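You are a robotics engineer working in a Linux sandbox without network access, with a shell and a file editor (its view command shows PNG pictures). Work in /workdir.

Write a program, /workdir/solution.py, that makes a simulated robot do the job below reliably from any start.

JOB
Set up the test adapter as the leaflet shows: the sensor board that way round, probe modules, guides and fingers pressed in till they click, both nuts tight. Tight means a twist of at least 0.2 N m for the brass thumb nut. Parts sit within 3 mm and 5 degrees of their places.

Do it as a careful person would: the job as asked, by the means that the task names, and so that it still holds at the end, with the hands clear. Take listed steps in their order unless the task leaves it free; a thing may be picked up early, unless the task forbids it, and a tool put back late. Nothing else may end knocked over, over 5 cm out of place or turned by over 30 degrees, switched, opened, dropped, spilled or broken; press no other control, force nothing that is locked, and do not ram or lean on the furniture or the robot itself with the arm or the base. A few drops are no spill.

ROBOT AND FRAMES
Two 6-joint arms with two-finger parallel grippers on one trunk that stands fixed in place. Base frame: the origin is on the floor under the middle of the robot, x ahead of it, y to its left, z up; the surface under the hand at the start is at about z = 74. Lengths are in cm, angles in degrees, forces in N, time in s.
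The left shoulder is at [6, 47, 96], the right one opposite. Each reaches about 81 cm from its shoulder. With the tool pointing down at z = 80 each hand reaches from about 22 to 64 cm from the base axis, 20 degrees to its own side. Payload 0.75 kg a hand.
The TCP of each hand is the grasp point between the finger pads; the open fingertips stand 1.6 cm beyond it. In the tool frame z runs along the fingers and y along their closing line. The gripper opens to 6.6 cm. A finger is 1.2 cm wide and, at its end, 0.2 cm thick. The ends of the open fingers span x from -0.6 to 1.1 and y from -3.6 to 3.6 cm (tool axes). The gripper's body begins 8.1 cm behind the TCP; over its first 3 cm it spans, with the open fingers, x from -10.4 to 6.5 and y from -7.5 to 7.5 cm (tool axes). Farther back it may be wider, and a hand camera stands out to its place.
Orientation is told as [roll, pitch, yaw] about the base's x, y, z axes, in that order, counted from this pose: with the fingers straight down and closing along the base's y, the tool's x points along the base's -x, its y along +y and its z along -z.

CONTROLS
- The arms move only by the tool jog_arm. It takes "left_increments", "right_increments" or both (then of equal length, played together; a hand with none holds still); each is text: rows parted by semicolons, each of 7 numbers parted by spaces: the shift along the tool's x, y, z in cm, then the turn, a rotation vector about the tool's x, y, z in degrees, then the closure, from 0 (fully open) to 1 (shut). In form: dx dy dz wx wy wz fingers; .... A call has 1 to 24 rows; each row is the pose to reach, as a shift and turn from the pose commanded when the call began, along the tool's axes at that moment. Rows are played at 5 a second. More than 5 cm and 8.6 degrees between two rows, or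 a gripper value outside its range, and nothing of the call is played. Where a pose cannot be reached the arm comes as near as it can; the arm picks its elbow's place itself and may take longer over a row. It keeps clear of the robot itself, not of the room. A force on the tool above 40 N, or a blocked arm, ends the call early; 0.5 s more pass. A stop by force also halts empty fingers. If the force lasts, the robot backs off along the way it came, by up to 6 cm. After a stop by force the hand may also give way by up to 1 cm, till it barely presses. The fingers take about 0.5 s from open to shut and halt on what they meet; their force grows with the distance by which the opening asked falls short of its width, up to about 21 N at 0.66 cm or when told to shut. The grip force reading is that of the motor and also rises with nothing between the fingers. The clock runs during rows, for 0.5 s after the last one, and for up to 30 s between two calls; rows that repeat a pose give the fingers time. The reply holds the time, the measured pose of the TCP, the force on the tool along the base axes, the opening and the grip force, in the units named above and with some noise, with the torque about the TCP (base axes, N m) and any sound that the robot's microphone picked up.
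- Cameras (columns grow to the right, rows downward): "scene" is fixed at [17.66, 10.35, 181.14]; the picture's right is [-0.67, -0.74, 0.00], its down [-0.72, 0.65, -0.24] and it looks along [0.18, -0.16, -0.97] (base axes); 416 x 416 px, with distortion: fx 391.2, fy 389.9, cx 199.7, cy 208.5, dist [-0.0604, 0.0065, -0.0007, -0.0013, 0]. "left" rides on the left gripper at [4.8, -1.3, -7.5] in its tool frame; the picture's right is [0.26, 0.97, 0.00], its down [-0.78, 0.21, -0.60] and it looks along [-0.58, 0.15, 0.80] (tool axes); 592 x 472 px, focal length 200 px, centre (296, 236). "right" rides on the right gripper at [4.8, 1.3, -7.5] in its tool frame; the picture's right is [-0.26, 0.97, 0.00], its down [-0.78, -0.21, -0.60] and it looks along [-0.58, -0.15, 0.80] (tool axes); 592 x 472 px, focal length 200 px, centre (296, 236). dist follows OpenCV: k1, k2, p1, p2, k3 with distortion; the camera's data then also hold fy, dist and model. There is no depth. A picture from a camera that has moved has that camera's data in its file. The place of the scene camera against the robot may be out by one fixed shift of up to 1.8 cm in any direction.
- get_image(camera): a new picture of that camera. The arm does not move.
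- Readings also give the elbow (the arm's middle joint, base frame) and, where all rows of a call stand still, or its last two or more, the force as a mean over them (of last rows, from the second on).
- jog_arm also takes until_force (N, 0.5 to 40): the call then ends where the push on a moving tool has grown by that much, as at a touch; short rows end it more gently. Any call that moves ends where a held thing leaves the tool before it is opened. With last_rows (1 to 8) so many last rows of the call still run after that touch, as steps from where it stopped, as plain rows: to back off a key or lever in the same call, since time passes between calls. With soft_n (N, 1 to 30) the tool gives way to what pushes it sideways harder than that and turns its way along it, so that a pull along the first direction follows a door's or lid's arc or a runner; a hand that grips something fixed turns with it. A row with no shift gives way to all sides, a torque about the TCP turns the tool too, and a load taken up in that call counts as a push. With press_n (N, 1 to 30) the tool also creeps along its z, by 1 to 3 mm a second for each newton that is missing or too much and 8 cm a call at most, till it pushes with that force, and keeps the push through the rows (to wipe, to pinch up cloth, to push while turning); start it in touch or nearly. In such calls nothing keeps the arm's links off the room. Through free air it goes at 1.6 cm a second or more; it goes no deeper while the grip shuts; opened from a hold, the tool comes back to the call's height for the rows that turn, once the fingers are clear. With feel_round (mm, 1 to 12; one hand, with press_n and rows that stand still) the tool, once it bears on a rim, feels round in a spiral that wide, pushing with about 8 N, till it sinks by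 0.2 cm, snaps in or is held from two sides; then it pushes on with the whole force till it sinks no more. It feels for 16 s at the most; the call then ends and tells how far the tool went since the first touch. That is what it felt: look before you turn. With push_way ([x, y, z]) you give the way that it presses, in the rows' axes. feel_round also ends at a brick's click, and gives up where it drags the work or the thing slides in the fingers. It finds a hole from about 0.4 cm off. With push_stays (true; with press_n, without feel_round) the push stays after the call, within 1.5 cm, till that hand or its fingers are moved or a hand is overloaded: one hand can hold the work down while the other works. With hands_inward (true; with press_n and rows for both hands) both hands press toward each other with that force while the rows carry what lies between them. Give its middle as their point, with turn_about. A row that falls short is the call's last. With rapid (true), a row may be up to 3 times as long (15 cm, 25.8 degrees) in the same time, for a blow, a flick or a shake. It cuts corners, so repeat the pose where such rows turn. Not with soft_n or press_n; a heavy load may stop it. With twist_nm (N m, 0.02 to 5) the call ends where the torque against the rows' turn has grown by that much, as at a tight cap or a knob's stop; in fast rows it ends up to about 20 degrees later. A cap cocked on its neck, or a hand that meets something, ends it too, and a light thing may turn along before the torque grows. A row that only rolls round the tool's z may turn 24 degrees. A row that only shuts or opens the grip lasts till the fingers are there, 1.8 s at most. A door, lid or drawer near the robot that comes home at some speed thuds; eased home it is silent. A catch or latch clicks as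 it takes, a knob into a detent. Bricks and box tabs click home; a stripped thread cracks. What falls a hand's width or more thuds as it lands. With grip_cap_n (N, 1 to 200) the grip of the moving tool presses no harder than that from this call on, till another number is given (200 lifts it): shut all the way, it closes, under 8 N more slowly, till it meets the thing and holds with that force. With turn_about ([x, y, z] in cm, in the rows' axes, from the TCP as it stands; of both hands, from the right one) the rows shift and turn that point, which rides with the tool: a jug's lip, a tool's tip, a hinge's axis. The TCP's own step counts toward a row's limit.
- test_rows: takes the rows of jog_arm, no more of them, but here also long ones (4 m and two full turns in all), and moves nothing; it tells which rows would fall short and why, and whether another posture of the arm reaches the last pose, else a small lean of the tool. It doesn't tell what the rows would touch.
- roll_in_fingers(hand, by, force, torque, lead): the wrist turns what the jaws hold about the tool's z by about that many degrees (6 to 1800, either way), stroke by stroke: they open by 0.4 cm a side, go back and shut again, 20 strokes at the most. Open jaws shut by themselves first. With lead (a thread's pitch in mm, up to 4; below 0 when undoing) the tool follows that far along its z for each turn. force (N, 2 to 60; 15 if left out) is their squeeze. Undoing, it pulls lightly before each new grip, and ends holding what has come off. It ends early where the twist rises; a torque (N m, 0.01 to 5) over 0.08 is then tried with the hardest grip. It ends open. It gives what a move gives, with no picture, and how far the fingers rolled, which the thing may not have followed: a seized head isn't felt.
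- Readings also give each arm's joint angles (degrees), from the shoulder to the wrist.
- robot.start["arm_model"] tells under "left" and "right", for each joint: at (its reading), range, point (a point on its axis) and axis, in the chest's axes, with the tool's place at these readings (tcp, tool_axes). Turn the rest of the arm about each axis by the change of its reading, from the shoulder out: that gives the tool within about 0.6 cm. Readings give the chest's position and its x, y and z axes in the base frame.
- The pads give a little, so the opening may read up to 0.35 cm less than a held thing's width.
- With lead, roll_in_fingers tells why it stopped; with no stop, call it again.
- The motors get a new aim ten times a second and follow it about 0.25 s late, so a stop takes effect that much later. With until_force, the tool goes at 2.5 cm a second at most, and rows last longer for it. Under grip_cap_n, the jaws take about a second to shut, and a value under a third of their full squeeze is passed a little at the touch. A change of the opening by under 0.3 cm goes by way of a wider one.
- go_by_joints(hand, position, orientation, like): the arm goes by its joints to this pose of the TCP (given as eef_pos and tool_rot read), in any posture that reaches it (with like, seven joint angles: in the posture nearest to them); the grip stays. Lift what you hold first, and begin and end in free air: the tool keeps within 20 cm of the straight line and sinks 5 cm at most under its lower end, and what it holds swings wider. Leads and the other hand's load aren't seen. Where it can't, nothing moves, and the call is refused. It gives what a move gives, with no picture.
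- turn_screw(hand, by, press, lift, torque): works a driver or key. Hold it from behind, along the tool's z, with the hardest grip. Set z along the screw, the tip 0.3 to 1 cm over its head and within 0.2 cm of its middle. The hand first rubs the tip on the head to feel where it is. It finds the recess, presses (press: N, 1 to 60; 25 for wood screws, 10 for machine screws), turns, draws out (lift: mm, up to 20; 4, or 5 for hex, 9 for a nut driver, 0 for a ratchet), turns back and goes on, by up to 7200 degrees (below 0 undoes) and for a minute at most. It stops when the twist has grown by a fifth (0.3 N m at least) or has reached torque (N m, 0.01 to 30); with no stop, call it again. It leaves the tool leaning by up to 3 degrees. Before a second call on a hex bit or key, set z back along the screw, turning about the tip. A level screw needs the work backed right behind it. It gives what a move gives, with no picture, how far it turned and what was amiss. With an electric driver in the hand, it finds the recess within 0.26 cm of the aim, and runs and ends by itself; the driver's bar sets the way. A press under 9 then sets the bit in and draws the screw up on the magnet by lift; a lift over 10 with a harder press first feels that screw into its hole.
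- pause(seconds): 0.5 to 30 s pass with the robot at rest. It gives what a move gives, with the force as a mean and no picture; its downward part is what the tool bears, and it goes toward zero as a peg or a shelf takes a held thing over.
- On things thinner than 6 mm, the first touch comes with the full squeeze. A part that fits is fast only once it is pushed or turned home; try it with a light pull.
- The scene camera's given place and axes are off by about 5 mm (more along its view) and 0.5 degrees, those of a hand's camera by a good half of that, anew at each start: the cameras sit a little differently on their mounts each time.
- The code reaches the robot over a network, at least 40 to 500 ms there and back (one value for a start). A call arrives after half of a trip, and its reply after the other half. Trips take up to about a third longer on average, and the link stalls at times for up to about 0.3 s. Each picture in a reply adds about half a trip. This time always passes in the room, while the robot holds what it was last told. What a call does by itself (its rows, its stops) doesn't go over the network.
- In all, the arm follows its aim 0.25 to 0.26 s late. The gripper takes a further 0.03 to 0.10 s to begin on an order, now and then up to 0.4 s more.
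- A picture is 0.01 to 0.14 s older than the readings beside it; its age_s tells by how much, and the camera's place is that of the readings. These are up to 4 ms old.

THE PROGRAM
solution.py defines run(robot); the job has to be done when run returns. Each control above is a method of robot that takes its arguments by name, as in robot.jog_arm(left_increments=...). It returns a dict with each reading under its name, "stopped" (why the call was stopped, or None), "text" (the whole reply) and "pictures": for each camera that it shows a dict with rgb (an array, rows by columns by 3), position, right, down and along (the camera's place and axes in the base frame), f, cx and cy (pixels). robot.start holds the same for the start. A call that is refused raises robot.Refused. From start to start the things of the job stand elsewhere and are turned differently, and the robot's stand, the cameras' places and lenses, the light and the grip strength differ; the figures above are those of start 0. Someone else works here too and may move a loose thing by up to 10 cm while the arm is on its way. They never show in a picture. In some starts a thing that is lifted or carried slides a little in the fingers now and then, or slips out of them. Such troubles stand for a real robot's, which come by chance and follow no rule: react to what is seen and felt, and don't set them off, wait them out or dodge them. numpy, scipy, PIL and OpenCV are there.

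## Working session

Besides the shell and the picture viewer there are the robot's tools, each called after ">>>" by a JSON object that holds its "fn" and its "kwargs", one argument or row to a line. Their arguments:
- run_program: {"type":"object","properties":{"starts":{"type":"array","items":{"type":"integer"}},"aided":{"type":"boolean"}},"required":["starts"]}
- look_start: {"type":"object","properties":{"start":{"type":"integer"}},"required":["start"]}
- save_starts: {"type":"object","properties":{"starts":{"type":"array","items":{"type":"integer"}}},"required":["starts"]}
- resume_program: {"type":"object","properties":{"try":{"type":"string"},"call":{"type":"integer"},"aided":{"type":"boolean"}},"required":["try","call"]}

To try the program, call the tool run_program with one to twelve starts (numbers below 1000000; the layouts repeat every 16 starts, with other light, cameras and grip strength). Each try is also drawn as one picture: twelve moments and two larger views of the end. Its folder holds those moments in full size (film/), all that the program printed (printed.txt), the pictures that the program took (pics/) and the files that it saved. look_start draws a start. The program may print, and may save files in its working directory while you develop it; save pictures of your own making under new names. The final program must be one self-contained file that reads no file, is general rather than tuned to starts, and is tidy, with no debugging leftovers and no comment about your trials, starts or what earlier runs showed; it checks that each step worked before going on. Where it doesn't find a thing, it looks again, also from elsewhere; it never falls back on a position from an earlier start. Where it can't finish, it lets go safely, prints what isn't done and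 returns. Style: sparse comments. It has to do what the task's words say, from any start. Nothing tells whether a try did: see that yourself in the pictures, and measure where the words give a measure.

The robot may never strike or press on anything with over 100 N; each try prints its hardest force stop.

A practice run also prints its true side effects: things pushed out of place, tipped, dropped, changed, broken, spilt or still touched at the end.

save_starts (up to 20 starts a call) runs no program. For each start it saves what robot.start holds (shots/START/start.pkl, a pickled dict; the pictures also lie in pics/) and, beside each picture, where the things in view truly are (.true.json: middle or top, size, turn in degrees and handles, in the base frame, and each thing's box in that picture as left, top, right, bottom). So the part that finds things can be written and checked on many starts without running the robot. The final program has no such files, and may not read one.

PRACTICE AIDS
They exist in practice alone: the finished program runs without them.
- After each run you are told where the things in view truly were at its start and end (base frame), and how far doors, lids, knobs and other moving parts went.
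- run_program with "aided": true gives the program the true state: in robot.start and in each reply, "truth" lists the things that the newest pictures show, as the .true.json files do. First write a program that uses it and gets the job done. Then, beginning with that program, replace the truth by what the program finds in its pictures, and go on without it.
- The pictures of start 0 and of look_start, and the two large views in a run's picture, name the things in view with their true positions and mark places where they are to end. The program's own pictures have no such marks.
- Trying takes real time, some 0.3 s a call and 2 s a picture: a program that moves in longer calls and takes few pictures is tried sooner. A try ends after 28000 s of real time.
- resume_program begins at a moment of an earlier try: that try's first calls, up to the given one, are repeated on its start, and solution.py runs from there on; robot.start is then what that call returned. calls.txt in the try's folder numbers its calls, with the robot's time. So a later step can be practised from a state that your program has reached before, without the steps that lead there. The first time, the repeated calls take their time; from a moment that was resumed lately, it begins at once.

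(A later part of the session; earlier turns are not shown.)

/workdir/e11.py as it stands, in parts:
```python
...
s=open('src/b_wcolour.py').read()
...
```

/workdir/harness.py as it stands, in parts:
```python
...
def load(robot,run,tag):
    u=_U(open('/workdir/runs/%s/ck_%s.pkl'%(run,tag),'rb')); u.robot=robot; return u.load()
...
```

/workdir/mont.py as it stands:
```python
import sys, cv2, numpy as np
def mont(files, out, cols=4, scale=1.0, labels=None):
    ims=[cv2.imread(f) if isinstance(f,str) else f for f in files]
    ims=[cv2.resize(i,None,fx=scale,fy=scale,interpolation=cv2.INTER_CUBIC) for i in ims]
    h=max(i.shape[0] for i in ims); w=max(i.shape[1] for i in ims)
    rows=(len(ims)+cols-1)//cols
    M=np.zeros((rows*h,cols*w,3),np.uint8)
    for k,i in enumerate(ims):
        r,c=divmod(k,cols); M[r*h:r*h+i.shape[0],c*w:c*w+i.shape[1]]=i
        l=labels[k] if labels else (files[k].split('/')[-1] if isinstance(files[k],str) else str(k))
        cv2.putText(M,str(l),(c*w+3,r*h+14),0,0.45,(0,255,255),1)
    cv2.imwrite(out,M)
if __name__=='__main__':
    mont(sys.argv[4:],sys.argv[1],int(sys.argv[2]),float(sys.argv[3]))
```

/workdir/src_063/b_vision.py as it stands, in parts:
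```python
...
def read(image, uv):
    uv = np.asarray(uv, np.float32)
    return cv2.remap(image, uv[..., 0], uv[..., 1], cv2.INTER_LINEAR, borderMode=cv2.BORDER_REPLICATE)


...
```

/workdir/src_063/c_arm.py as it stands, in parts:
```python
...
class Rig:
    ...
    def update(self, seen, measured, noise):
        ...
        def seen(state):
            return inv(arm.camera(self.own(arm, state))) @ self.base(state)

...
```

```bash
cd /workdir; cp solution_063.py solution.py; grep -v "^left_\|^right_\|^chest" runs/064_start1009/printed.txt | cut -c1-420 | head -24; python3 - <<'E'
import glob
fs=sorted(glob.glob('runs/063_start1009/pics/*.png'),key=lambda f:int(f.split('/')[-1].split('_')[0]))
calls=[l.split() for l in open('runs/063_start1009/calls.txt')]
g=[c for c in calls if c[3]=='get_image']
fs=[f for f in fs if not f.split('/')[-1].startswith('000')]
print(len(g),len(fs))
print(' '.join('%s@%ds=%s'%(c[0],float(c[1]),f.split('/')[-1][:-4]) for c,f in zip(g,fs) if 100<float(c[1])<1150))
E
```

```text
t: 1859.2
right joints allow a turn about the tool's z of: [160.0, -180.0]
None [('white board carrier', [58.5, -4.2, 78.6], 0, 90.0), ('green sensor board', [58.1, -4.2, 79.8], 6, -89.0), ('brown bridge bar', [58.5, -4.2, 82.3], 0, 90.0), ('red probe module', [58.5, 0.4, 77.2], 5, -90.0), ('blue probe module', [58.5, -1.4, 77.2], 2, -90.0), ('yellow probe module', [58.4, -3.3, 77.1], 2, -91.0), ('yellow probe module', [58.5, -5.2, 77.1], 1, -90.0), ('red probe module', [58.5, -7.1, 77.1], 
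down [-0.01  0.   -0.19  0.    0.    0.  ] [-1.6, -2.0, 2.2] 1.46 None None
down [ 0.07  0.06 -0.22  0.12 -0.05  0.06] [-14.5, -12.4, 4.3] 1.46 None None
down [ 0.08  0.08 -0.23  0.12 -0.05  0.06] [-6.8, -4.7, 7.5] 1.46 None None
down [ 0.13  0.11 -0.24  0.26 -0.32  0.06] [2.3, 2.7, 10.9] 1.46 None None
down [ 0.14  0.11 -0.25  0.35 -0.49 -0.04] [-5.1, -4.2, 9.3] 1.46 None None
down [ 0.14  0.11 -0.25  0.42 -0.46 -0.09] [-2.9, -2.1, 12.5] 1.46 None None
down [ 0.18  0.12 -0.27  0.47 -0.55 -0.29] [-1.4, -0.8, 12.4] 1.46 None None
down [ 0.2   0.09 -0.26  0.56 -0.72 -0.28] [-2.4, -0.9, 14.9] 1.46 None None
down [ 0.25  0.12 -0.29  0.72 -0.86 -0.33] [-1.4, -1.6, 12.5] 1.47 pop None
None [('white board carrier', [58.5, -4.1, 78.6], 0, 90.0), ('green sensor board', [57.9, -4.2, 79.8], 6, -90.0), ('brown bridge bar', [58.5, -4.2, 82.3], 0, 90.0), ('red probe module', [58.5, 0.4, 77.2], 5, -90.0), ('blue probe module', [58.5, -1.4, 77.2], 2, -90.0), ('yellow probe module', [58.4, -3.3, 77.1], 2, -91.0), ('yellow probe module', [58.5, -5.2, 77.1], 1, -90.0), ('red probe module', [58.5, -7.1, 77.1], 
side (0, 0.4, 0) [ 0.34  0.25 -0.4   0.78 -0.61 -0.51] [-18.0, -15.6, 12.0] 1.47 None None
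side (0, -0.4, 0) [ 0.35  0.22 -0.41  1.03 -0.93 -0.55] [3.1, 3.7, 12.8] 1.46 None None
side (0, -0.4, 0) [ 0.34  0.14 -0.4   1.36 -1.21 -0.53] [8.6, 7.2, 11.0] 1.46 None None
side (0, 0.4, 0) [ 0.34  0.17 -0.4   1.19 -1.07 -0.49] [-11.4, -9.8, 8.7] 1.46 None None
side (0.4, 0, 0) [ 0.42  0.29 -0.47  0.78 -0.61 -0.41] [-19.3, -15.4, 12.0] 1.47 None None
side (-0.4, 0, 0) [ 0.44  0.27 -0.49  0.93 -1.09 -0.27] [3.7, 3.4, 12.5] 1.46 None None
side (-0.4, 0, 0) [ 0.4   0.15 -0.44  1.23 -1.5  -0.51] [11.3, 10.1, 9.5] 1.46 None None
side (0.4, 0, 0) [ 0.4   0.18 -0.45  1.1  -1.24 -0.51] [-11.2, -9.0, 9.7] 1.46 None None
None [('white board carrier', [58.5, -4.1, 78.6], 0, 90.0), ('green sensor board', [57.7, -4.2, 79.8], 7, -89.0), ('brown bridge bar', [58.5, -4.2, 82.3], 0, 90.0), ('red probe module', [58.5, 0.4, 77.2], 5, -90.0), ('blue probe module', [58.5, -1.4, 77.2], 2, -90.0), ('yellow probe module', [58.4, -3.3, 77.1], 2, -91.0), ('yellow probe module', [58.5, -5.2, 77.1], 1, -90.0), ('red probe module', [58.5, -7.1, 77.1], 
tilt (4, 0, 0) [ 0.57  0.09 -0.41  4.31 -1.44 -0.33] [1.4, 0.4, 14.9] 1.46 None None
tilt (-4, 0, 0) [ 0.38  0.21 -0.49  1.1  -1.23 -0.41] [-8.8, -7.7, 8.4] 1.46 None None
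272 272
45@103s=060_right 48@112s=064_right 54@122s=072_right 56@127s=075_right 69@146s=090_right 83@162s=106_right 85@168s=109_right 93@182s=118_right 101@196s=127_right 103@202s=130_right 113@217s=141_right 134@241s=164_right 137@247s=167_right 145@262s=176_right 147@267s=179_right 161@287s=194_right 169@296s=202_right 173@309s=207_right 181@322s=216_right 183@327s=218_right 197@349s=233_right 205@358s=242_right 208@363s=245_right 216@377s=254_right 218@383s=256_right 227@397s=266_right 234@405s=273_right 237@410s=276_right 245@424s=285_right 247@429s=287_right 257@444s=298_right 263@451s=304_right 266@457s=307_right 276@475s=318_right 278@481s=320_right 292@503s=335_right 298@510s=341_right 301@516s=345_right 307@525s=351_right 309@528s=353_right 317@542s=361_right 325@555s=370_right 331@570s=376_left 337@580s=383_left 339@584s=385_left 347@597s=393_left 355@610s=402_left 359@619s=406_left 367@633s=414_left 371@651s=419_left 381@667s=429_left 384@670s=432_left 391@681s=440_left 396@694s=445_right 404@708s=453_right 406@713s=456_right 419@733s=469_right 424@739s=474_right 428@750s=478_right 436@763s=487_right 438@768s=489_right 449@791s=501_left 455@802s=507_left 458@809s=510_left 465@819s=517_left 469@824s=521_left 472@830s=524_left 478@840s=531_left 480@845s=533_left 488@859s=541_left 492@865s=545_left 497@879s=551_right 502@886s=556_right 505@890s=559_right 508@895s=562_right 516@909s=570_right 518@912s=572_right 527@923s=581_right 533@932s=588_right 538@946s=593_left 546@960s=601_left 548@964s=603_left 553@970s=608_left 560@981s=616_left 563@992s=619_left 571@1006s=627_left 574@1014s=630_left 584@1036s=641_right 590@1046s=647_right 593@1056s=650_right 601@1069s=658_right 604@1072s=661_right 608@1078s=665_right 612@1087s=670_right 620@1101s=678_right 622@1105s=680_right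 633@1124s=691_right 637@1129s=695_right 640@1135s=698_right
```

```bash
cd /workdir; python3 - <<'E'
import glob,cv2,re
from mont import mont
sel=[glob.glob('runs/063_start1009/pics/%d_*.png'%k)[0] for k in (507,510,517,521,533,541,545,572,588,603,627,630)]
mont([cv2.imread(f)[0:300,100:500] for f in sel],'v/a.png',4,1.1,[f.split('/')[-1] for f in sel])
E
```

```text
(no output)
```

View /workdir/v/a.png

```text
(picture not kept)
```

```bash
cd /workdir; for f in runs/0[56]*/out.txt; do awk -v f=$f '/^=====/{s=$0} /^examine/ && s~/sensor board/{print substr(f,6,13), $0}' $f; done | tr -s ' ' | sed "s/\['.*'\] \([0-9]\)/ \1/" | cut -c1-130 | tail -70
```

```text
050_start40/o examine  85 tint 0.42 [ 0.02 -0.01 0.01 0.63 -0.69 0.11] [] #163
051_start32/o examine  60 tint 0.32 [ 0.05 0.01 0.02 0.98 -0.05 -0.25] [] #105
051_start33/o examine  80 tint 0.38 [ 0.01 0.06 -0.01 0.56 -1.14 -0.23] ['pop'] #78
051_start35/o examine  80 tint 0.57 [ 0.08 -0.11 -0.03 0.45 -0.63 0.01] [] #100
051_start37/o examine  89 tint 0.45 [ 0.17 0.12 0.3 0.92 -3.85 0.58] [] #79
051_start37/o examine  126 tint 0.61 [ 0.24 0.09 0.26 0.65 -3.27 0.18] [] #80
051_start37/o examine  88 tint 0.61 [ 0.04 0.02 -0.01 -0.08 -1.29 -0.03] [] #81
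053_start48/o examine  79 tint 0.40 [ 0.02 0.01 0.01 0.5 -0.45 -0.06] [] #80
053_start50/o examine  72 tint 0.33 [ 0.01 -0. -0.04 -0.06 -1.63 -0.21] [] #90
053_start52/o examine  65 tint 0.46 [ 0.03 -0.05 0.02 0.85 -0.62 0.11] ['pop', 'pop'] #77
053_start55/o examine  84 tint 0.45 [ 0.03 -0.02 -0.03 0.08 -2.1 0.03] [] #89
053_start58/o examine  71 tint 0.46 [ 0. 0.04 -0.06 0.41 -0.56 -0.18] [] #83
053_start59/o examine  63 tint 0.42 [-0.01 -0.08 -0.04 0.42 0.08 0.22] ['pop'] #90
053_start62/o examine  88 tint 0.48 [ 0.01 0.01 -0.03 0.14 -2. -0.14] [] #92
053_start63/o examine  68 tint 0.43 [-0.01 -0.03 -0.01 0.45 -0.64 0.01] [] #83
054_start49/o examine  86 tint 0.50 [ 0.04 0.02 -0.01 -0.08 -0.81 0.05] [] #83
054_start51/o examine  90 tint 0.56 [ 0.01 0.02 -0.01 0.34 -1.64 0.01] [] #82
054_start53/o examine  91 tint 0.32 [ 0.02 0.02 -0.02 0.11 -1.86 -0.02] [] #88
054_start54/o examine  62 tint 0.42 [-0.01 -0.01 -0.02 0.41 -0.68 0.11] [] #83
054_start57/o examine  72 tint 0.47 [-0.01 0.01 -0.03 -0.1 0.29 0.17] [] #86
054_start61/o examine  63 tint 0.40 [-0.04 0. -0.05 0.23 -0.76 0.05] [] #89
054_start66/o examine  73 tint 0.42 [ 0.03 -0.02 -0.05 0.37 -1.31 0.3 ] [] #88
054_start75/o examine  80 tint 0.50 [-0. -0.08 -0. 0.63 -1.16 -0.02] ['pop', 'pop'] #79
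059_start300/ examine  88 tint 0.41 [ 0.03 -0.03 -0.01 0.29 -1.41 0.22] [] #122
059_start301/ examine  90 tint 0.37 [ 0.02 0. 0. 0.43 -1.37 -0.02] [] #80
059_start302/ examine  69 tint 0.60 [-0.02 -0.04 -0.03 0.24 -0.67 -0.26] [] #116
059_start303/ examine  65 tint 0.38 [ 0.01 0. -0.03 0.34 -0.61 0.13] [] #110
059_start304/ examine  68 tint 0.31 [-0.01 0.04 -0.03 0.38 0.53 -0.31] [] #79
059_start305/ examine  93 tint 0.54 [ 0.06 -0.02 -0.05 0.19 -1.71 0.01] [] #77
059_start306/ examine  87 tint 0.49 [ 0.01 0.03 -0.03 0.13 -1.99 -0.12] [] #75
059_start307/ examine  86 tint 0.44 [ 0. 0.02 -0.05 0.27 -2.19 -0.15] [] #169
059_start308/ examine  65 tint 0.40 [ 0.02 0.01 -0.04 0.26 -0.89 0.17] [] #83
059_start309/ examine  78 tint 0.42 [ 0.01 0.03 -0.02 0.29 -1.28 -0.22] [] #77
059_start310/ examine  64 tint 0.45 [ 0.01 0.04 -0.01 0.3 -0.93 -0.08] [] #128
059_start311/ examine  83 tint 0.46 [-0. -0.03 -0.01 0.16 -1.8 -0.13] [] #91
060_start320/ examine  92 tint 0.49 [ 0. 0.01 -0.03 0.15 -2.07 -0.13] [] #125
060_start321/ examine  88 tint 0.43 [ 0.03 0.02 -0.03 0.22 -1.61 -0.05] [] #78
060_start322/ examine  70 tint 0.36 [ 0.03 0.05 -0.02 0.46 -1.42 0.08] [] #98
060_start323/ examine  62 tint 0.41 [-0.02 0.01 -0.02 0.58 -0.66 -0.08] [] #107
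060_start324/ examine  87 tint 0.50 [ 0.03 0.04 -0.02 0.05 -1.88 -0.19] [] #88
060_start325/ examine  87 tint 0.52 [-0. 0.04 -0.02 0.11 -2.21 -0.09] [] #115
060_start326/ examine  84 tint 0.54 [ 0.01 0.01 -0.03 0.24 -2.18 -0.05] [] #102
060_start328/ examine  70 tint 0.43 [ 0.06 -0.02 -0.05 0.24 -0.88 0.02] [] #148
060_start329/ examine  67 tint 0.40 [ 0.03 0.07 -0.06 -0.1 0.24 -0.16] ['pop'] #146
060_start330/ examine  61 tint 0.38 [-0.01 0.01 -0.03 0.3 -0.98 -0.05] [] #127
060_start331/ examine  84 tint 0.40 [ 0. -0.01 -0.02 0.21 -2.02 -0.04] [] #109
060_start333/ examine  62 tint 0.49 [ 0.02 0.01 -0.02 0.32 -0.58 0.15] [] #118
061_start330/ examine  70 tint 0.38 [ 0.01 -0.06 -0.06 0.22 -0.73 -0.18] [] #111
061_start412/ examine  93 tint 0.37 [-0.01 0.01 -0. 0.28 -1.94 0.11] [] #85
061_start413/ examine  60 tint 0.38 [ 0.02 0.03 -0.04 0.03 -0.78 0.02] [] #94
061_start414/ examine  85 tint 0.31 [-0.02 0.02 -0.02 0.18 -2.08 -0.11] [] #82
061_start416/ examine  95 tint 0.66 [ 0.02 0.02 -0.02 0.08 -1.74 -0.17] [] #89
061_start417/ examine  84 tint 0.44 [ 0.01 0.04 -0.03 0.34 -1.18 -0.45] [] #79
061_start418/ examine  91 tint 0.33 [ 0.01 0.03 0. 0.13 -1.49 -0.03] [] #94
061_start419/ examine  57 tint 0.40 [ 0.01 0.03 -0.04 0.24 -0.76 0.02] [] #76
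061_start420/ examine  66 tint 0.57 [-0.01 0.03 -0.01 0.66 -0.34 -0.04] [] #83
061_start421/ examine  97 tint 0.33 [ 0.07 -0.04 -0.03 0.24 -1.66 0.02] [] #79
062_start430/ examine  97 tint 0.42 [ 0.04 0.01 -0.02 0.19 -1.61 0.04] [] #49
062_start432/ examine  68 tint 0.41 [-0. 0.03 -0.01 0.42 0.46 -0.26] [] #55
062_start435/ examine  97 tint 0.52 [ 0.01 -0.03 0.01 -0.12 -1.39 0.07] [] #59
062_start436/ examine  72 tint 0.41 [ 0.01 0. -0.04 -0.15 -1.84 -0.04] [] #90
062_start439/ examine  83 tint 0.37 [ 0. 0.01 -0.04 0.11 -2.33 -0.13] [] #62
062_start440/ examine  90 tint 0.47 [ 0.01 -0.06 -0.03 0.12 -1.98 -0.15] [] #49
062_start441/ examine  83 tint 0.55 [ 0.01 0.03 -0. -0.33 0.38 0.11] [] #59
```

```bash
cd /workdir; cat > t76.py <<'E'
import pickle,glob,collections,sys
import numpy as np
out=collections.Counter()
for d in sorted(glob.glob('runs/06[01]_*')+glob.glob('runs/059_*'))[::1]:
    last={}
    try:
        f=open(d+'/log.pkl','rb')
        n=0
        while True:
            x=pickle.load(f); n+=1
            if n>520: break
            for t in x[2].get('truth') or []:
                if 'module' in t['name'] and abs(t['centre'][0]-58.5)<.4 and 77<t['centre'][2]<77.35: last[round((t['centre'][1]+4.2)/1.9+.5)]=t.get('tilt')
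    except EOFError: pass
    out.update(last.values())
    if last and max(v or 0 for v in last.values())>3: print(d,last)
print(out)
E
timeout 250 python3 t76.py; for f in runs/059*/out.txt runs/06[01]*/out.txt; do awk -v f=$f '/^=====/{s=$0} /heard: pop/{print substr(f,6,13), s}' $f; done | tr -s ' '
```

```text
runs/059_start300 {3: 4, 2: 1, 1: 0, 0: 1, -1: 1, -2: 0}
runs/059_start301 {3: 5, 2: 0, 1: 1, 0: 3, -1: 2, -2: 0}
runs/059_start302 {3: 4, 2: 2, 1: 1, 0: 1, -1: 0, -2: 1}
runs/059_start303 {3: 4, 2: 1, 1: 1, 0: 1, -1: 1, -2: 0}
runs/059_start308 {3: 6, 2: 1, 1: 1, 0: 1, -1: 2, -2: 2}
runs/059_start309 {3: 6, 2: 4, 1: 2, 0: 1, -1: 2, -2: 2}
runs/059_start310 {3: 7, 2: 0, 1: 1, 0: 1, -1: 0, -2: 2}
runs/060_start320 {3: 6, 2: 2, 1: 1, 0: 1, -1: 2, -2: 0}
runs/060_start321 {3: 4, 2: 2, 1: 1, 0: 1, -1: 0, -2: 1}
runs/060_start322 {3: 5, 2: 1, 0: 1, -1: 0, -2: 3}
runs/060_start323 {3: 5, 2: 1, 1: 1, 0: 2, -1: 0, -2: 2}
runs/060_start324 {3: 4, 2: 0, 1: 0, 0: 1, -1: 1, -2: 1}
runs/060_start325 {3: 5, 2: 1, 1: 2, 0: 1, -1: 1, -2: 2}
runs/060_start326 {3: 6, 2: 3, 1: 2, 0: 0, -1: 2, -2: 2}
runs/060_start328 {3: 5, 2: 0, 1: 0, 0: 0, -1: 0, -2: 3}
runs/060_start329 {3: 6, 2: 1, 1: 1, 0: 0, -1: 1, -2: 0}
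runs/061_start322 {3: 4, 2: 2, 1: 1, 0: 1}
runs/061_start412 {3: 4, 2: 3, 1: 4, 0: 0, -1: 1, -2: 1}
runs/061_start413 {3: 4, 2: 2, 1: 3, 0: 2, -1: 0, -2: 0}
runs/061_start414 {3: 3, 2: 5, 1: 3, 0: 2, -1: 1, -2: 2}
runs/061_start415 {3: 7, 2: 1, 1: 1, 0: 1, -1: 0, -2: 0}
runs/061_start416 {3: 7, 2: 0, 1: 2, 0: 1, -1: 1, -2: 0}
runs/061_start417 {3: 6, 2: 2, 1: 0, 0: 1, -1: 1, -2: 0}
runs/061_start418 {3: 7, 2: 1, 1: 1, 0: 0, -1: 2, -2: 0}
runs/061_start419 {3: 2, 2: 5, 1: 1, 0: 0, -1: 2, -2: 1}
runs/061_start420 {3: 4, 2: 1, 1: 1, 0: 0, -1: 0, -2: 0}
runs/061_start421 {3: 7, 2: 1, 1: 1, 0: 1, -1: 2, -2: 2}
Counter({1: 90, 0: 45, 2: 35, 3: 14, 4: 11, 5: 7, 6: 6, 7: 5})
059_start302/ ===== guide [0. 6.83 2.6 ] attempt 0 call 476
060_start329/ ===== sensor board [0. 0. 2.6] attempt 0 call 660
060_start331/ ===== guide [0. 6.83 2.6 ] attempt 1 call 375
061_start330/ ===== guide [0. 6.83 2.6 ] attempt 1 call 467
061_start414/ ===== guide [0. 6.83 2.6 ] attempt 0 call 354
061_start415/ ===== guide [ 0. -6.83 2.6 ] attempt 0 call 320
061_start416/ ===== white finger [0. 4.2 6.6] attempt 0 call 810
061_start417/ ===== white finger [ 0. -4.2 6.6] attempt 0 call 903
061_start420/ ===== guide [0. 6.83 2.6 ] attempt 0 call 356
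```

```bash
cd /workdir; sed -n 292,353p src/c_arm.py; grep -n "class View" -A28 src/b_vision.py; cat runs/063_start1009/pics/545_left.json; cat dev.py
```

```text
class Rig:
    """Learns the joints' offsets, the cameras' mounts and the base plate's place from pictures of the plate."""

    def __init__(self, arms, base):
        self.arms = arms
        own = np.r_[0.5, 0.5, 0.5, 3.5, 3.5, 3.5, 0.3, 0.3, 0.35, 0.25, 0.25, 0.25]
        self.state = np.r_[np.zeros(24), base[:3, 3], yaw_of(base)]
        self.cov = np.diag(np.r_[own, own, 1.2, 1.2, 0.03, 2.5] ** 2)

    def base(self, state=None):
        state = self.state if state is None else state
        return frame(state[24:27], rz(state[27]))

    def own(self, arm, state):
        k = 12 * self.arms.index(arm)
        return state[k:k + 12]

    def linear(self, seen):
        now = seen(self.state)
        return now, np.array([between(now, seen(self.state + 0.01 * e)) for e in np.eye(28)]).T / 0.01

    def update(self, seen, measured, noise):
        start = self.state
        for _ in range(2):
            now, H = self.linear(seen)
            gain = self.cov @ H.T @ np.linalg.inv(H @ self.cov @ H.T + noise)
            self.state = start + gain @ (between(now, measured) + H @ (self.state - start))
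        self.cov = self.cov - gain @ H @ self.cov
        for arm in self.arms:
            arm.errors = self.own(arm, self.state).copy()

    def doubt(self, arm, T):
        """Covariance of a thing's pose as this arm's camera would tell it."""
        H = self.linear(lambda state: inv(arm.camera(self.own(arm, state))) @ T)[1]
        return H @ self.cov @ H.T

    def learn_mount(self, arm, picture):
        view = View(picture)
        view.pose, T = np.eye(4), inv(arm.nominal)
        weak = carried(spread([0.4] * 3, [0.3] * 3), T)
        fit = locate(view, finger_edges(arm.width), T, weak)
        if fit.share > 0.75:
            self.update(lambda state: inv(nudge(arm.nominal, self.own(arm, state)[6:])), fit.pose,
                        np.linalg.inv(fit.info) + np.diag(np.square([0.02, 0.02, 0.02, 0.1, 0.1, 0.1])))
        return fit.share > 0.75

    def learn_base(self, arm, view, shape, others=()):
        """Fits the base plate in this view; returns its pose there, or None."""
        def seen(state):
            return inv(arm.camera(self.own(arm, state))) @ self.base(state)

        flex = carried(spread([0.07] * 3, [0.12] * 3), inv(arm.pose) @ self.base())
        H = self.linear(seen)[1]
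        cov = H @ self.cov @ H.T + np.linalg.inv(flex)
        search = locate if np.sqrt(np.diag(cov)[:3].max()) > 0.2 else lambda *a: refine(*a[:3], *a[2:], (4, 3, 2, 2))
        fit = search(view, shape, self.base(), np.linalg.inv(2 * cov), others)
        if fit.share < 0.45 or fit.count < 25:
            return None
        measured = inv(view.pose) @ fit.pose
        self.update(seen, measured, 2 * np.linalg.inv(fit.info) + np.linalg.inv(flex))
        view.pose = arm.camera()
        return view.pose @ measured
111:class View:
112-    """One picture; pose is the camera's frame (right, down, along)."""
113-
114-    def __init__(self, picture):
115-        self.rgb = np.ascontiguousarray(picture['rgb'][:, :, :3])
116-        self.image = cv2.GaussianBlur(self.rgb.astype(np.float32), (0, 0), 0.6)
117-        self.light = cv2.GaussianBlur((self.rgb.astype(np.float32) / 255) ** 2.2, (0, 0), 0.6)
118-        self.focal = np.array([picture['f'], picture.get('fy', picture['f'])], float)
119-        self.centre = np.array([picture['cx'], picture['cy']], float) - 0.5
120-        self.dist = picture.get('dist')
121-        u, _, vt = np.linalg.svd(np.array([picture['right'], picture['down'], picture['along']], float).T)
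122-        self.pose = frame(picture['position'], u @ vt)
123-        self.free = np.zeros(self.rgb.shape[:2], np.uint8)
124-        self.free[3:-3, 3:-3] = 1
125-
126-    def pixels(self, local):
127-        xy = local[..., :2] / np.maximum(local[..., 2:], 0.3)
128-        if self.dist is not None:
129-            k1, k2, p1, p2, k3 = self.dist
130-            x, y = np.clip(xy[..., 0], -1.2, 1.2), np.clip(xy[..., 1], -1.2, 1.2)
131-            r2 = x * x + y * y
132-            k = 1 + r2 * (k1 + r2 * (k2 + r2 * k3))
133-            xy = np.stack([x * k + 2 * p1 * x * y + p2 * (r2 + 2 * x * x),
134-                           y * k + p1 * (r2 + 2 * y * y) + 2 * p2 * x * y], -1)
135-        return xy * self.focal + self.centre
136-
137-    def project(self, points):
138-        return self.pixels(apply(inv(self.pose), points))
139-
{"position": [48.46, 1.19, 85.56], "right": [0.4535, 0.8801, -0.1406], "down": [0.1627, 0.0733, 0.984], "along": [0.8762, -0.4691, -0.1099], "f": 200.4, "cx": 296.0, "cy": 236.0, "age_s": 0.031}exec(open('/workdir/harness.py').read())
import replay
say=print
def snap(*a,**k): pass
def draw(view,items,s=2,box=None,gam=1,others=()):
    im=view.rgb[:,:,::-1]
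    if gam!=1: im=(255*(im/255.)**gam).astype(np.uint8)
    x0,y0,w,h=box or (0,0,im.shape[1],im.shape[0])
    im=cv2.resize(im[y0:y0+h,x0:x0+w],None,fx=s,fy=s,interpolation=cv2.INTER_CUBIC)
    for k,(shape,T) in enumerate(items):
        p,t,w=visible_edges(view,shape,T,others,pitch=3)
        for u in (view.project(apply(T,p))+0.5-[x0,y0])*s-0.5:
            cv2.circle(im,(int(round(u[0]*16)),int(round(u[1]*16))),10,[(0,0,255),(255,0,255),(0,255,255),(255,255,0)][k%4],-1,cv2.LINE_AA,4)
    return im
```

```bash
cd /workdir; for s in 061_start415 061_start416 061_start419 061_start421; do echo "### $s"; tr -s ' ' < runs/$s/out.txt | awk '/^===== red probe module \[0. 4.75/{f=1} /^===== blue/{if(f)exit} f' | grep -v "^ base\|^cpu\|^go \|hover\|sight\|CHECK" | cut -c1-150; done; cat > t77.py <<'E'
import pickle,sys
for d in sys.argv[1:]:
    f=open('runs/'+d+'/log.pkl','rb'); n=0; prev=None; print(d,end=': ')
    try:
        while n<330:
            x=pickle.load(f); n+=1
            if x[2].get('heard'): print('<%s@%d>'%(x[2]['heard'],n-1),end=' ')
            if x[0]!='get_image': continue
            for t in x[2].get('truth') or []:
                if 'red' in t['name'] and abs(t['centre'][0]-58.5)<.6 and abs(t['centre'][1]-.55)<.8:
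                    s=(t['centre'],t.get('tilt'),t.get('yaw'))
                    if s!=prev: print(n-1,s,end=' ')
                    prev=s; T=t
    except EOFError: pass
    print()
print(T)
E
python3 t77.py 061_start415 061_start416 061_start419 061_start421
```

```text
### 061_start415
===== red probe module [0. 4.75 0. ] attempt 0 call 43
plan red probe module direct 4.70 ('right', 64, 51)
grip 1.55 of 1.70 [ 0.09 -0.04 0.1 -0.09 -0.08 -0.12]
 held 0.81 0.81 n 50 [-0.03 0.04 0.09 0.99 -0.21 0.99] 1.55 #40
 held 0.81 0.81 n 51 [-0.02 0.04 0.11 0.6 -0.03 0.65] 1.55 #41
land (0, 0) [0.05 0.2 0.07] 2.6 [ 0.1 -0.04 0.05]
 push 4 0 [-0. 0.19 -0.09] 4.7
 push 7 0 [ 0.02 0.12 -0.11] 10.4
 push 6 4 [ 0.04 0.11 -0.14] 8.5
 push 6 -4 [ 0.05 0.09 -0.16] 11.0
 push 8 0 [ 0.03 0.06 -0.18] 9.9
 held 0.78 0.78 n 37 [-0.04 0.04 0.1 -0.34 -3.84 -0.18] 1.55 #42
 seen [ 0.08 0.23 -0.23] lean 3.8
 bear 4 0 [0.01 0.02 0.02] [-2.2, -1.4, 8.8]
 bear 7 0 [ 0.03 -0. 0.02] [1.3, 0.1, 10.8]
 bear 10 0 [ 0.04 0. -0.07] [6.4, 4.8, 11.4]
 bear 10 -5 [-0.01 -0.07 -0.18] [-0.6, 0.4, 15.2]
 bear 13 0 [-0.03 -0.1 -0.23] [-1.0, -0.7, 15.9]
 bear 13 5 [-0.04 -0.08 -0.42] [3.9, 2.7, 12.9]
 << 70 jog_arm None heard: snap
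 bear 13 -4 [-0.05 -0.09 -0.44] [-1.5, 0.4, 16.7]
 release 3.10 3.10
examine ['0.68', '0.60', '0.72', '0.73', '0.54', '0.60', '0.51', '0.43'] 17 tint 1.00 [ 0.02 -0. 0.03 1.38 0.38 0.17] ['snap'] #43
### 061_start416
===== red probe module [0. 4.75 0. ] attempt 0 call 48
plan red probe module direct 5.11 ('right', 64, 51)
grip 1.58 of 1.70 [ 0.14 0.01 0.02 0.05 -0.03 -0. ]
 held 0.83 0.83 n 49 [ 0. 0.03 0.06 0.46 -0.33 0.49] 1.58 #26
 held 0.89 0.89 n 52 [ 0.01 0.03 0.08 0.37 -0.21 0.41] 1.58 #27
land (0, 0) [0.02 0.09 0.02] 3.1 [ 0.01 0.2 -0.14]
 push 4 0 [-0.03 0.07 -0.15] 6.0
 push 7 0 [-0.04 0.04 -0.21] 9.4
 push 6 4 [-0.03 0.03 -0.25] 8.3
 held 0.85 0.85 n 39 [-0.01 0.04 0.08 -0.13 -3.88 -0.02] 1.58 #28
 seen [ 0.06 0.24 -0.25] lean 3.1
 bear 4 0 [-0.01 -0.02 -0.03] [3.6, 2.0, 7.7]
 bear 7 0 [ 0. -0.03 -0.12] [-4.7, -2.2, 11.8]
 bear 10 0 [-0.02 -0.06 -0.2 ] [1.1, 0.8, 13.6]
 << 76 jog_arm None heard: snap
 bear 10 -5 [-0.07 -0.16 -0.41] [4.8, 3.5, 12.7]
 release 3.10 3.07
examine ['0.74', '0.75', '0.71', '0.65', '0.53', '0.60', '0.52', '0.44'] 15 tint 1.00 [-0.02 0.02 0.01 0.92 0.26 0.44] ['snap'] #29
### 061_start419
===== red probe module [0. 4.75 0. ] attempt 0 call 25
plan red probe module direct 5.32 ('right', 64, 47)
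grip 1.56 of 1.70 [-0.07 -0.03 -0. -0.22 0.03 -0.07]
 held 0.83 0.83 n 45 [-0.08 0.01 0.04 0.37 -0.56 0.36] 1.56 #12
 held 0.85 0.85 n 46 [-0.08 0.01 0.05 0.25 -0.94 0.26] 1.56 #13
land (0, 0) [0.11 0.18 0.04] 2.8 [ 0.21 -0.04 0.26]
 push 4 0 [ 0.03 0.11 -0.16] 6.3
 push 7 0 [ 0.03 0.09 -0.19] 9.4
 push 6 4 [ 0.04 0.11 -0.2 ] 9.6
 push 6 -4 [ 0.03 0.12 -0.23] 6.8
 held 0.81 0.81 n 33 [-0.08 0.01 0.05 -1.05 -0.59 -1.02] 1.55 #14
 seen [ 0.04 0.1 -0.25] lean 0.5
 bear 4 0 [-0.05 -0.03 -0.09] [4.5, 2.5, 7.2]
 bear 7 0 [-0.03 -0.04 -0.1 ] [-1.1, -2.4, 10.5]
 bear 10 0 [-0.05 -0.02 -0.17] [-4.3, -3.5, 14.6]
 bear 10 -5 [-0.06 -0.12 -0.31] [7.1, 5.8, 13.3]
 << 54 jog_arm None heard: snap
 bear 13 0 [-0.07 -0.14 -0.51] [6.1, 3.2, 16.2]
 release 3.10 3.13
examine ['0.91', '0.89', '0.54', '0.73', '0.53', '0.63', '0.60', '0.50'] 18 tint 1.00 [ 0.01 0.01 -0.02 -0.1 -0.07 1.87] ['snap'] #15
### 061_start421
===== red probe module [0. 4.75 0. ] attempt 0 call 29
plan red probe module direct 4.63 ('right', 64, 47)
grip 1.56 of 1.70 [ 0.08 -0.06 -0.02 0.03 0.11 -0.22]
 held 0.83 0.83 n 46 [-0.08 0.01 0.09 -0.14 -0.63 -0.07] 1.56 #14
 held 0.83 0.83 n 46 [-0.07 0.01 0.11 0.32 -0.95 0.34] 1.56 #15
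land (0, 0) [-0. 0.08 -0.02] 4.1 [-0.18 0.07 0.12]
 push 4 0 [-0.02 0.13 -0.08] 6.7
 push 7 0 [-0.02 0.13 -0.11] 8.4
 push 6 4 [-0.03 0.12 -0.16] 9.8
 push 6 -4 [-0.05 0.02 -0.2 ] 11.9
 push 8 0 [-0.04 -0. -0.24] 11.6
 held 0.85 0.85 n 35 [-0.12 0.02 0.09 -1.16 -6.38 -1.09] 1.55 #16
 seen [ 0.05 0.26 -0.26] lean 5.0
 bear 4 0 [ 0.06 -0.01 0.03] [-2.2, -1.0, 6.6]
 bear 7 0 [ 0.06 -0.01 -0.02] [10.0, 7.2, 10.1]
 bear 10 0 [ 0.02 -0.08 -0.14] [-3.2, -3.0, 13.1]
 bear 10 -5 [-0.06 -0.15 -0.2 ] [8.0, 5.6, 15.0]
 bear 13 0 [-0.07 -0.18 -0.26] [6.5, 3.4, 15.5]
 bear 13 5 [-0.06 -0.16 -0.36] [2.7, 0.2, 15.2]
 bear 13 -4 [-0.08 -0.2 -0.39] [0.9, 1.9, 16.4]
 bear 16 0 [-0.09 -0.2 -0.4 ] [1.5, 1.7, 17.2]
 bear 16 7 [-0.04 -0.16 -0.43] [1.9, 0.1, 16.5]
 bear 16 -5 [-0.08 -0.14 -0.49] [13.8, 10.3, 16.8]
 loosen [-0.05 0.07 -0.07 4.59 -1.46 1.54]
 bear 4 0 [ 0. 0.01 -0.01] [4.8, 3.4, 7.2]
 bear 7 0 [ 0.01 -0. -0.02] [-2.8, -1.2, 11.1]
 << 65 jog_arm None heard: snap
 bear 10 0 [ 0. 0. -0.03] [9.7, 6.1, 13.6]
 release 3.10 3.08
examine ['0.76', '0.76', '0.74', '0.74', '0.54', '0.56', '0.55', '0.50'] 15 tint 1.00 [-0.03 0.02 -0.02 0.7 -0.09 -0.2 ] ['snap'] #17
061_start415: 54 ([58.4, 0.3, 79.4], 2, -88.0) 63 ([58.5, 0.4, 77.6], 4, -87.0) <snap@70> 74 ([58.5, 0.4, 77.2], 7, -89.0) <snap@99> <snap@131> <snap@159> <snap@191> <snap@217> 
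061_start416: 61 ([58.3, 0.5, 79.6], 2, -89.0) 72 ([58.5, 0.5, 77.6], 3, -88.0) <snap@76> 80 ([58.5, 0.4, 77.2], 6, -88.0) <snap@103> <snap@134> <snap@163> <snap@193> <snap@223> 317 ([58.5, 0.4, 77.2], 7, -89.0) 
061_start419: 39 ([58.5, 0.4, 79.5], 1, 91.0) 49 ([58.5, 0.6, 77.6], 2, 93.0) <snap@54> 58 ([58.5, 0.5, 77.1], 1, 93.0) <snap@88> <snap@116> <snap@147> <snap@173> <snap@199> 291 ([58.5, 0.5, 77.1], 2, 93.0) <snap@310> 
061_start421: 40 ([58.2, 0.3, 79.4], 1, -89.0) 49 ([58.4, 0.4, 77.6], 5, -87.0) <snap@65> 69 ([58.4, 0.4, 77.2], 7, -90.0) <snap@101> <snap@130> <snap@161> <snap@190> <snap@223> 
{'name': 'red probe module', 'centre': [58.4, 0.4, 77.2], 'size': [1.5, 2.6, 3.2], 'yaw': -90.0, 'tilt': 7, 'foot_top_z': [75.5, 78.9]}
```

```bash
cd /workdir; cat > t78.py <<'E'
import pickle,glob,sys,re
import numpy as np
for d in sorted(sum((glob.glob('runs/%s*'%a) for a in sys.argv[1:]),[])):
    txt=re.sub(r'[ ]+',' ',open(d+'/out.txt').read())
    secs=re.split(r'===== ',txt)[1:]; info={}
    for s in secs:
        m=re.match(r'\w+ probe module \[ ?0\. ([-\d.]+)',s)
        if not m: continue
        k=round(2.5-float(m.group(1))/1.9); g=re.findall(r"direct [\d.inf]+ \('(\w)\w+', (-?\d+), (-?\d+)\)",s)
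        b=re.findall(r'bear .*?\[ ?([-\d. ]+)\] \[',s); seen=re.findall(r'lean ([\d.]+)',s)
        old=info.get(k,[None]*5)
        info[k]=[g[-1] if g else old[0],seen[-1] if seen else '',len(b),'loosen' in s,(old[4] or 0)+len(seen)]
    last={}
    f=open(d+'/log.pkl','rb'); n=0
    try:
        while n<420:
            x=pickle.load(f); n+=1
            for t in x[2].get('truth') or []:
                if 'module' in t['name'] and abs(t['centre'][0]-58.5)<.4 and 77<t['centre'][2]<77.35: last[round((.55-t['centre'][1])/1.9)]=t.get('tilt')
    except EOFError: pass
    print(d[5:],' | '.join('%s s%s p%d b%d%s T%s'%('%s%s/%s'%v[0] if v[0] else '?',v[1],v[4],v[2],'L'*v[3],last.get(k)) for k,v in sorted(info.items())))
E
timeout 280 python3 t78.py 059 060 061_start4; grep -n "^HAND\|^SHOULDER\|^STIFFNESS\|^LIMITS" -A1 src/*.py; grep -n "def leaning" -A6 src/*.py
```

```text
059_start300 r64/47 s1.6 p1 b6 T5 | r64/43 s0.2 p1 b4 T1 | r0/47 s1.9 p1 b3 T0 | r0/43 s0.3 p1 b4 T1 | r0/39 s0.3 p1 b3 T1 | r0/39 s3.5 p1 b3 T0
059_start301 r64/47 s1.1 p1 b4 T6 | r64/43 s0.9 p1 b3 T0 | r0/47 s1.4 p1 b4 T1 | r0/43 s2.1 p2 b6 T3 | r0/39 s3.9 p1 b4 T2 | r0/27 s2.0 p1 b3 T0
059_start302 r64/47 s2.6 p5 b6 T4 | r64/43 s1.9 p2 b4 T2 | r0/47 s0.3 p1 b3 T1 | r0/43 s0.2 p1 b4 T1 | r0/43 s3.6 p1 b5 T0 | r0/31 s0.5 p1 b3 T1
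059_start303 r64/47 s0.2 p1 b4 T4 | r64/43 s1.4 p1 b5 T1 | r0/47 s2.7 p1 b3 T1 | r0/39 s3.2 p1 b4 T1 | r0/35 s3.2 p1 b3 T1 | r0/31 s2.5 p1 b3 T0
059_start304 r64/51 s0.4 p1 b3 T3 | r64/47 s1.7 p1 b4 T3 | r0/47 s2.8 p1 b3 T1 | r0/43 s0.3 p1 b4 T1 | r0/35 s3.7 p1 b3 T0 | r0/31 s3.6 p1 b3 T0
059_start305 r64/47 s0.2 p1 b4 T2 | r64/43 s1.5 p1 b4 T1 | r0/43 s2.7 p1 b4 T1 | r0/39 s0.6 p1 b3 T0 | r0/31 s2.5 p1 b5 T1 | r0/27 s0.1 p1 b3 T1
059_start306 r64/51 s2.5 p1 b4 T3 | r64/43 s0.4 p1 b3 T1 | r0/47 s0.1 p1 b3 T1 | r0/43 s0.5 p1 b3 T1 | r0/35 s0.6 p1 b3 T1 | r0/31 s0.6 p1 b3 T1
059_start307 r64/47 s0.7 p1 b3 T2 | r64/43 s0.8 p1 b6 T1 | r0/47 s0.6 p1 b4 T1 | r0/39 s0.4 p1 b3 T1 | r0/35 s2.6 p1 b3 T1 | r0/43 s1.1 p1 b4 T1
059_start308 r64/47 s1.3 p1 b6 T6 | r64/43 s1.0 p1 b4 T1 | r0/47 s3.1 p1 b3 T1 | r0/39 s3.4 p1 b5 T1 | r0/35 s3.9 p1 b4 T3 | r0/27 s0.1 p1 b4 T2
059_start309 r64/47 s3.4 p1 b9 T6 | r64/43 s3.9 p1 b16L T4 | r0/47 s5.3 p1 b3 T2 | r0/39 s3.2 p1 b3 T1 | r0/35 s0.5 p1 b4 T2 | r0/31 s3.4 p1 b4 T2
059_start310 r64/47 s4.4 p1 b7 T7 | r64/43 s3.2 p1 b9 T0 | r0/47 s0.6 p1 b3 T1 | r0/47 s1.0 p1 b4 T1 | r0/43 s1.1 p1 b4 T0 | r0/27 s1.8 p1 b4 T2
059_start311 r64/47 s0.6 p1 b3 T1 | r64/43 s0.4 p1 b4 T1 | r0/43 s4.0 p1 b4 T1 | r0/39 s3.1 p1 b3 T1 | r0/31 s2.5 p1 b4 T1 | r0/27 s2.8 p1 b3 T0
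060_start320 r64/51 s3.0 p1 b4 T6 | r64/47 s2.9 p1 b3 T2 | r0/47 s3.0 p1 b3 T1 | r0/43 s0.2 p1 b3 T1 | r0/35 s3.2 p1 b4 T2 | r0/31 s2.7 p1 b3 T0
060_start321 r64/47 s0.2 p1 b4 T4 | r64/43 s3.1 p1 b7 T2 | r0/43 s2.7 p1 b3 T1 | r0/39 s0.9 p1 b4 T1 | r0/31 s0.9 p1 b3 T0 | r0/27 s2.8 p1 b3 T1
060_start322 r64/51 s5.1 p1 b4 T5 | r64/43 s0.8 p1 b3 T1 | r0/47 s p0 b0 TNone | r0/43 s0.2 p1 b3 T1 | r0/35 s0.8 p1 b3 T0 | r0/31 s0.5 p1 b4 T3
060_start323 r64/47 s0.5 p1 b4 T5 | r64/43 s0.7 p1 b3 T1 | r0/47 s0.1 p1 b6 T1 | r0/39 s0.9 p1 b3 T2 | r0/35 s0.6 p1 b6 T0 | r0/43 s0.4 p1 b6 T2
060_start324 r64/47 s0.3 p1 b4 T4 | r64/43 s1.5 p1 b3 T0 | r0/47 s3.4 p1 b3 T0 | r0/39 s3.5 p1 b3 T1 | r0/35 s3.5 p1 b4 T1 | r0/27 s0.0 p1 b3 T1
060_start325 r64/47 s1.4 p1 b4 T5 | r64/43 s0.3 p1 b4 T1 | r0/47 s0.5 p1 b3 T2 | r0/39 s2.0 p1 b4 T1 | r0/35 s0.4 p1 b5 T1 | r0/31 s1.8 p1 b5 T2
060_start326 r64/47 s1.9 p1 b6 T5 | r64/43 s3.4 p1 b3 T3 | r0/47 s2.2 p1 b4 T2 | r0/47 s0.5 p1 b3 T0 | r0/43 s3.8 p1 b7 T2 | r0/27 s3.4 p1 b4 T2
060_start328 r64/47 s2.4 p1 b4 T5 | r64/43 s2.7 p1 b4 T0 | r0/43 s0.9 p1 b3 T0 | r0/39 s3.1 p1 b3 T0 | r0/31 s3.3 p1 b3 T0 | r0/27 s2.6 p1 b4 T3
060_start329 r64/43 s1.8 p1 b4 T6 | r64/43 s0.2 p1 b4 T1 | r0/43 s3.0 p1 b3 T1 | r0/35 s0.6 p1 b3 T0 | r0/31 s0.6 p1 b3 T1 | r0/27 s0.1 p1 b3 T0
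060_start330 r64/43 s0.1 p1 b4 T3 | r64/43 s1.4 p1 b4 T1 | r0/43 s3.4 p1 b3 T2 | r0/43 s3.5 p1 b3 T0 | r0/31 s2.6 p1 b6 T0 | r0/43 s3.3 p1 b7 T3
060_start331 r64/47 s0.3 p1 b4 T2 | r64/43 s0.9 p1 b3 T0 | r0/51 s1.4 p1 b3 T1 | r0/47 s3.0 p1 b3 T0 | r0/43 s2.7 p1 b4 T1 | r0/43 s3.2 p1 b5 T1
060_start333 r64/47 s0.7 p1 b4 T1 | r64/43 s2.0 p1 b5 T1 | r0/47 s3.5 p1 b3 T1 | r0/43 s0.4 p1 b3 T1 | r0/39 s3.1 p1 b4 T1 | r0/27 s2.4 p1 b5 T2
061_start412 r64/47 s1.2 p1 b4 T4 | r64/43 s1.1 p1 b4 T3 | r0/47 s0.3 p2 b3 T4 | r0/43 s0.5 p1 b3 T0 | r0/43 s4.1 p1 b4 T1 | r0/39 s0.9 p1 b5 T1
061_start413 r64/47 s0.0 p2 b4 T4 | r64/43 s0.4 p1 b4 T2 | r0/47 s3.9 p1 b5 T3 | r0/43 s0.7 p1 b5 T2 | r0/39 s3.3 p1 b3 T0 | r0/27 s0.1 p1 b3 T1
061_start414 r64/47 s2.3 p1 b3 T4 | r64/43 s1.3 p1 b4 T5 | r0/47 s2.8 p1 b3 T3 | r0/43 s2.8 p1 b4 T2 | r0/43 s3.0 p1 b5 T1 | r0/31 s0.3 p1 b4 T2
061_start415 r64/51 s3.8 p1 b7 T7 | r64/43 s1.6 p1 b3 T1 | r0/47 s3.7 p1 b4 T1 | r0/39 s0.1 p1 b3 T1 | r0/35 s3.5 p1 b3 T0 | r0/31 s0.1 p1 b3 T0
061_start416 r64/51 s3.1 p1 b4 T7 | r64/47 s1.7 p1 b3 T0 | r0/47 s3.5 p1 b5 T2 | r0/43 s3.4 p1 b3 T1 | r0/35 s2.7 p1 b3 T1 | r0/31 s0.3 p1 b3 T0
061_start417 r64/47 s1.6 p1 b6 T6 | r64/43 s2.5 p1 b6 T2 | r0/43 s0.1 p1 b3 T0 | r0/39 s3.7 p1 b3 T1 | r0/31 s0.2 p1 b3 T1 | r0/27 s0.2 p1 b3 T0
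061_start418 r64/51 s3.8 p1 b7 T7 | r64/43 s2.9 p1 b6 T1 | r0/47 s3.3 p1 b5 T1 | r0/43 s1.2 p1 b3 T0 | r0/35 s5.0 p1 b4 T2 | r0/31 s0.5 p1 b3 T0
061_start419 r64/47 s0.5 p1 b5 T2 | r64/43 s2.3 p1 b5 T5 | r64/39 s0.4 p1 b4 T1 | r0/39 s3.1 p1 b4 T0 | r0/35 s1.5 p1 b3 T2 | r0/43 s3.3 p1 b3 T1
061_start420 r64/47 s4.2 p1 b7 T5 | r64/43 s0.1 p1 b4 T1 | r0/47 s2.4 p1 b3 T1 | r0/39 s3.0 p1 b4 T0 | r0/35 s1.0 p1 b3 T0 | r0/27 s2.6 p1 b4 T0
061_start421 r64/47 s5.0 p1 b13L T7 | r64/43 s3.3 p1 b7 T1 | r0/47 s0.5 p1 b3 T1 | r0/39 s0.1 p1 b3 T1 | r0/35 s0.4 p1 b4 T2 | r0/31 s0.3 p1 b4 T2
src/a_geom.py:100:SHOULDER = np.array([6.0, -47.0, 96.0])
src/a_geom.py-101-UPPER, FORE, HAND = np.array([5.955, 0.0, 30.0]), 30.0, 19.98
--
src/c_arm.py:36:STIFFNESS = np.radians([77.0, 260.0, 220.0, 48.0, 80.0, 12.0])
src/c_arm.py:37:LIMITS = np.array([[-170, 170], [-100, 68.8], [22, 160], [-168, 168], [-100, 121], [-168, 168]])
src/c_arm.py-38-
src/a_geom.py:93:def leaning(heading, tilt, spin=0.0):
src/a_geom.py-94-    """Tool axes: fingers tilted from straight down toward the heading, then spun."""
src/a_geom.py-95-    return rz(heading) @ ry(-tilt) @ rz(spin) @ DOWN
src/a_geom.py-96-
src/a_geom.py-97-
src/a_geom.py-98-# -------------------------------------------------------------- kinematics
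src/a_geom.py-99-
```

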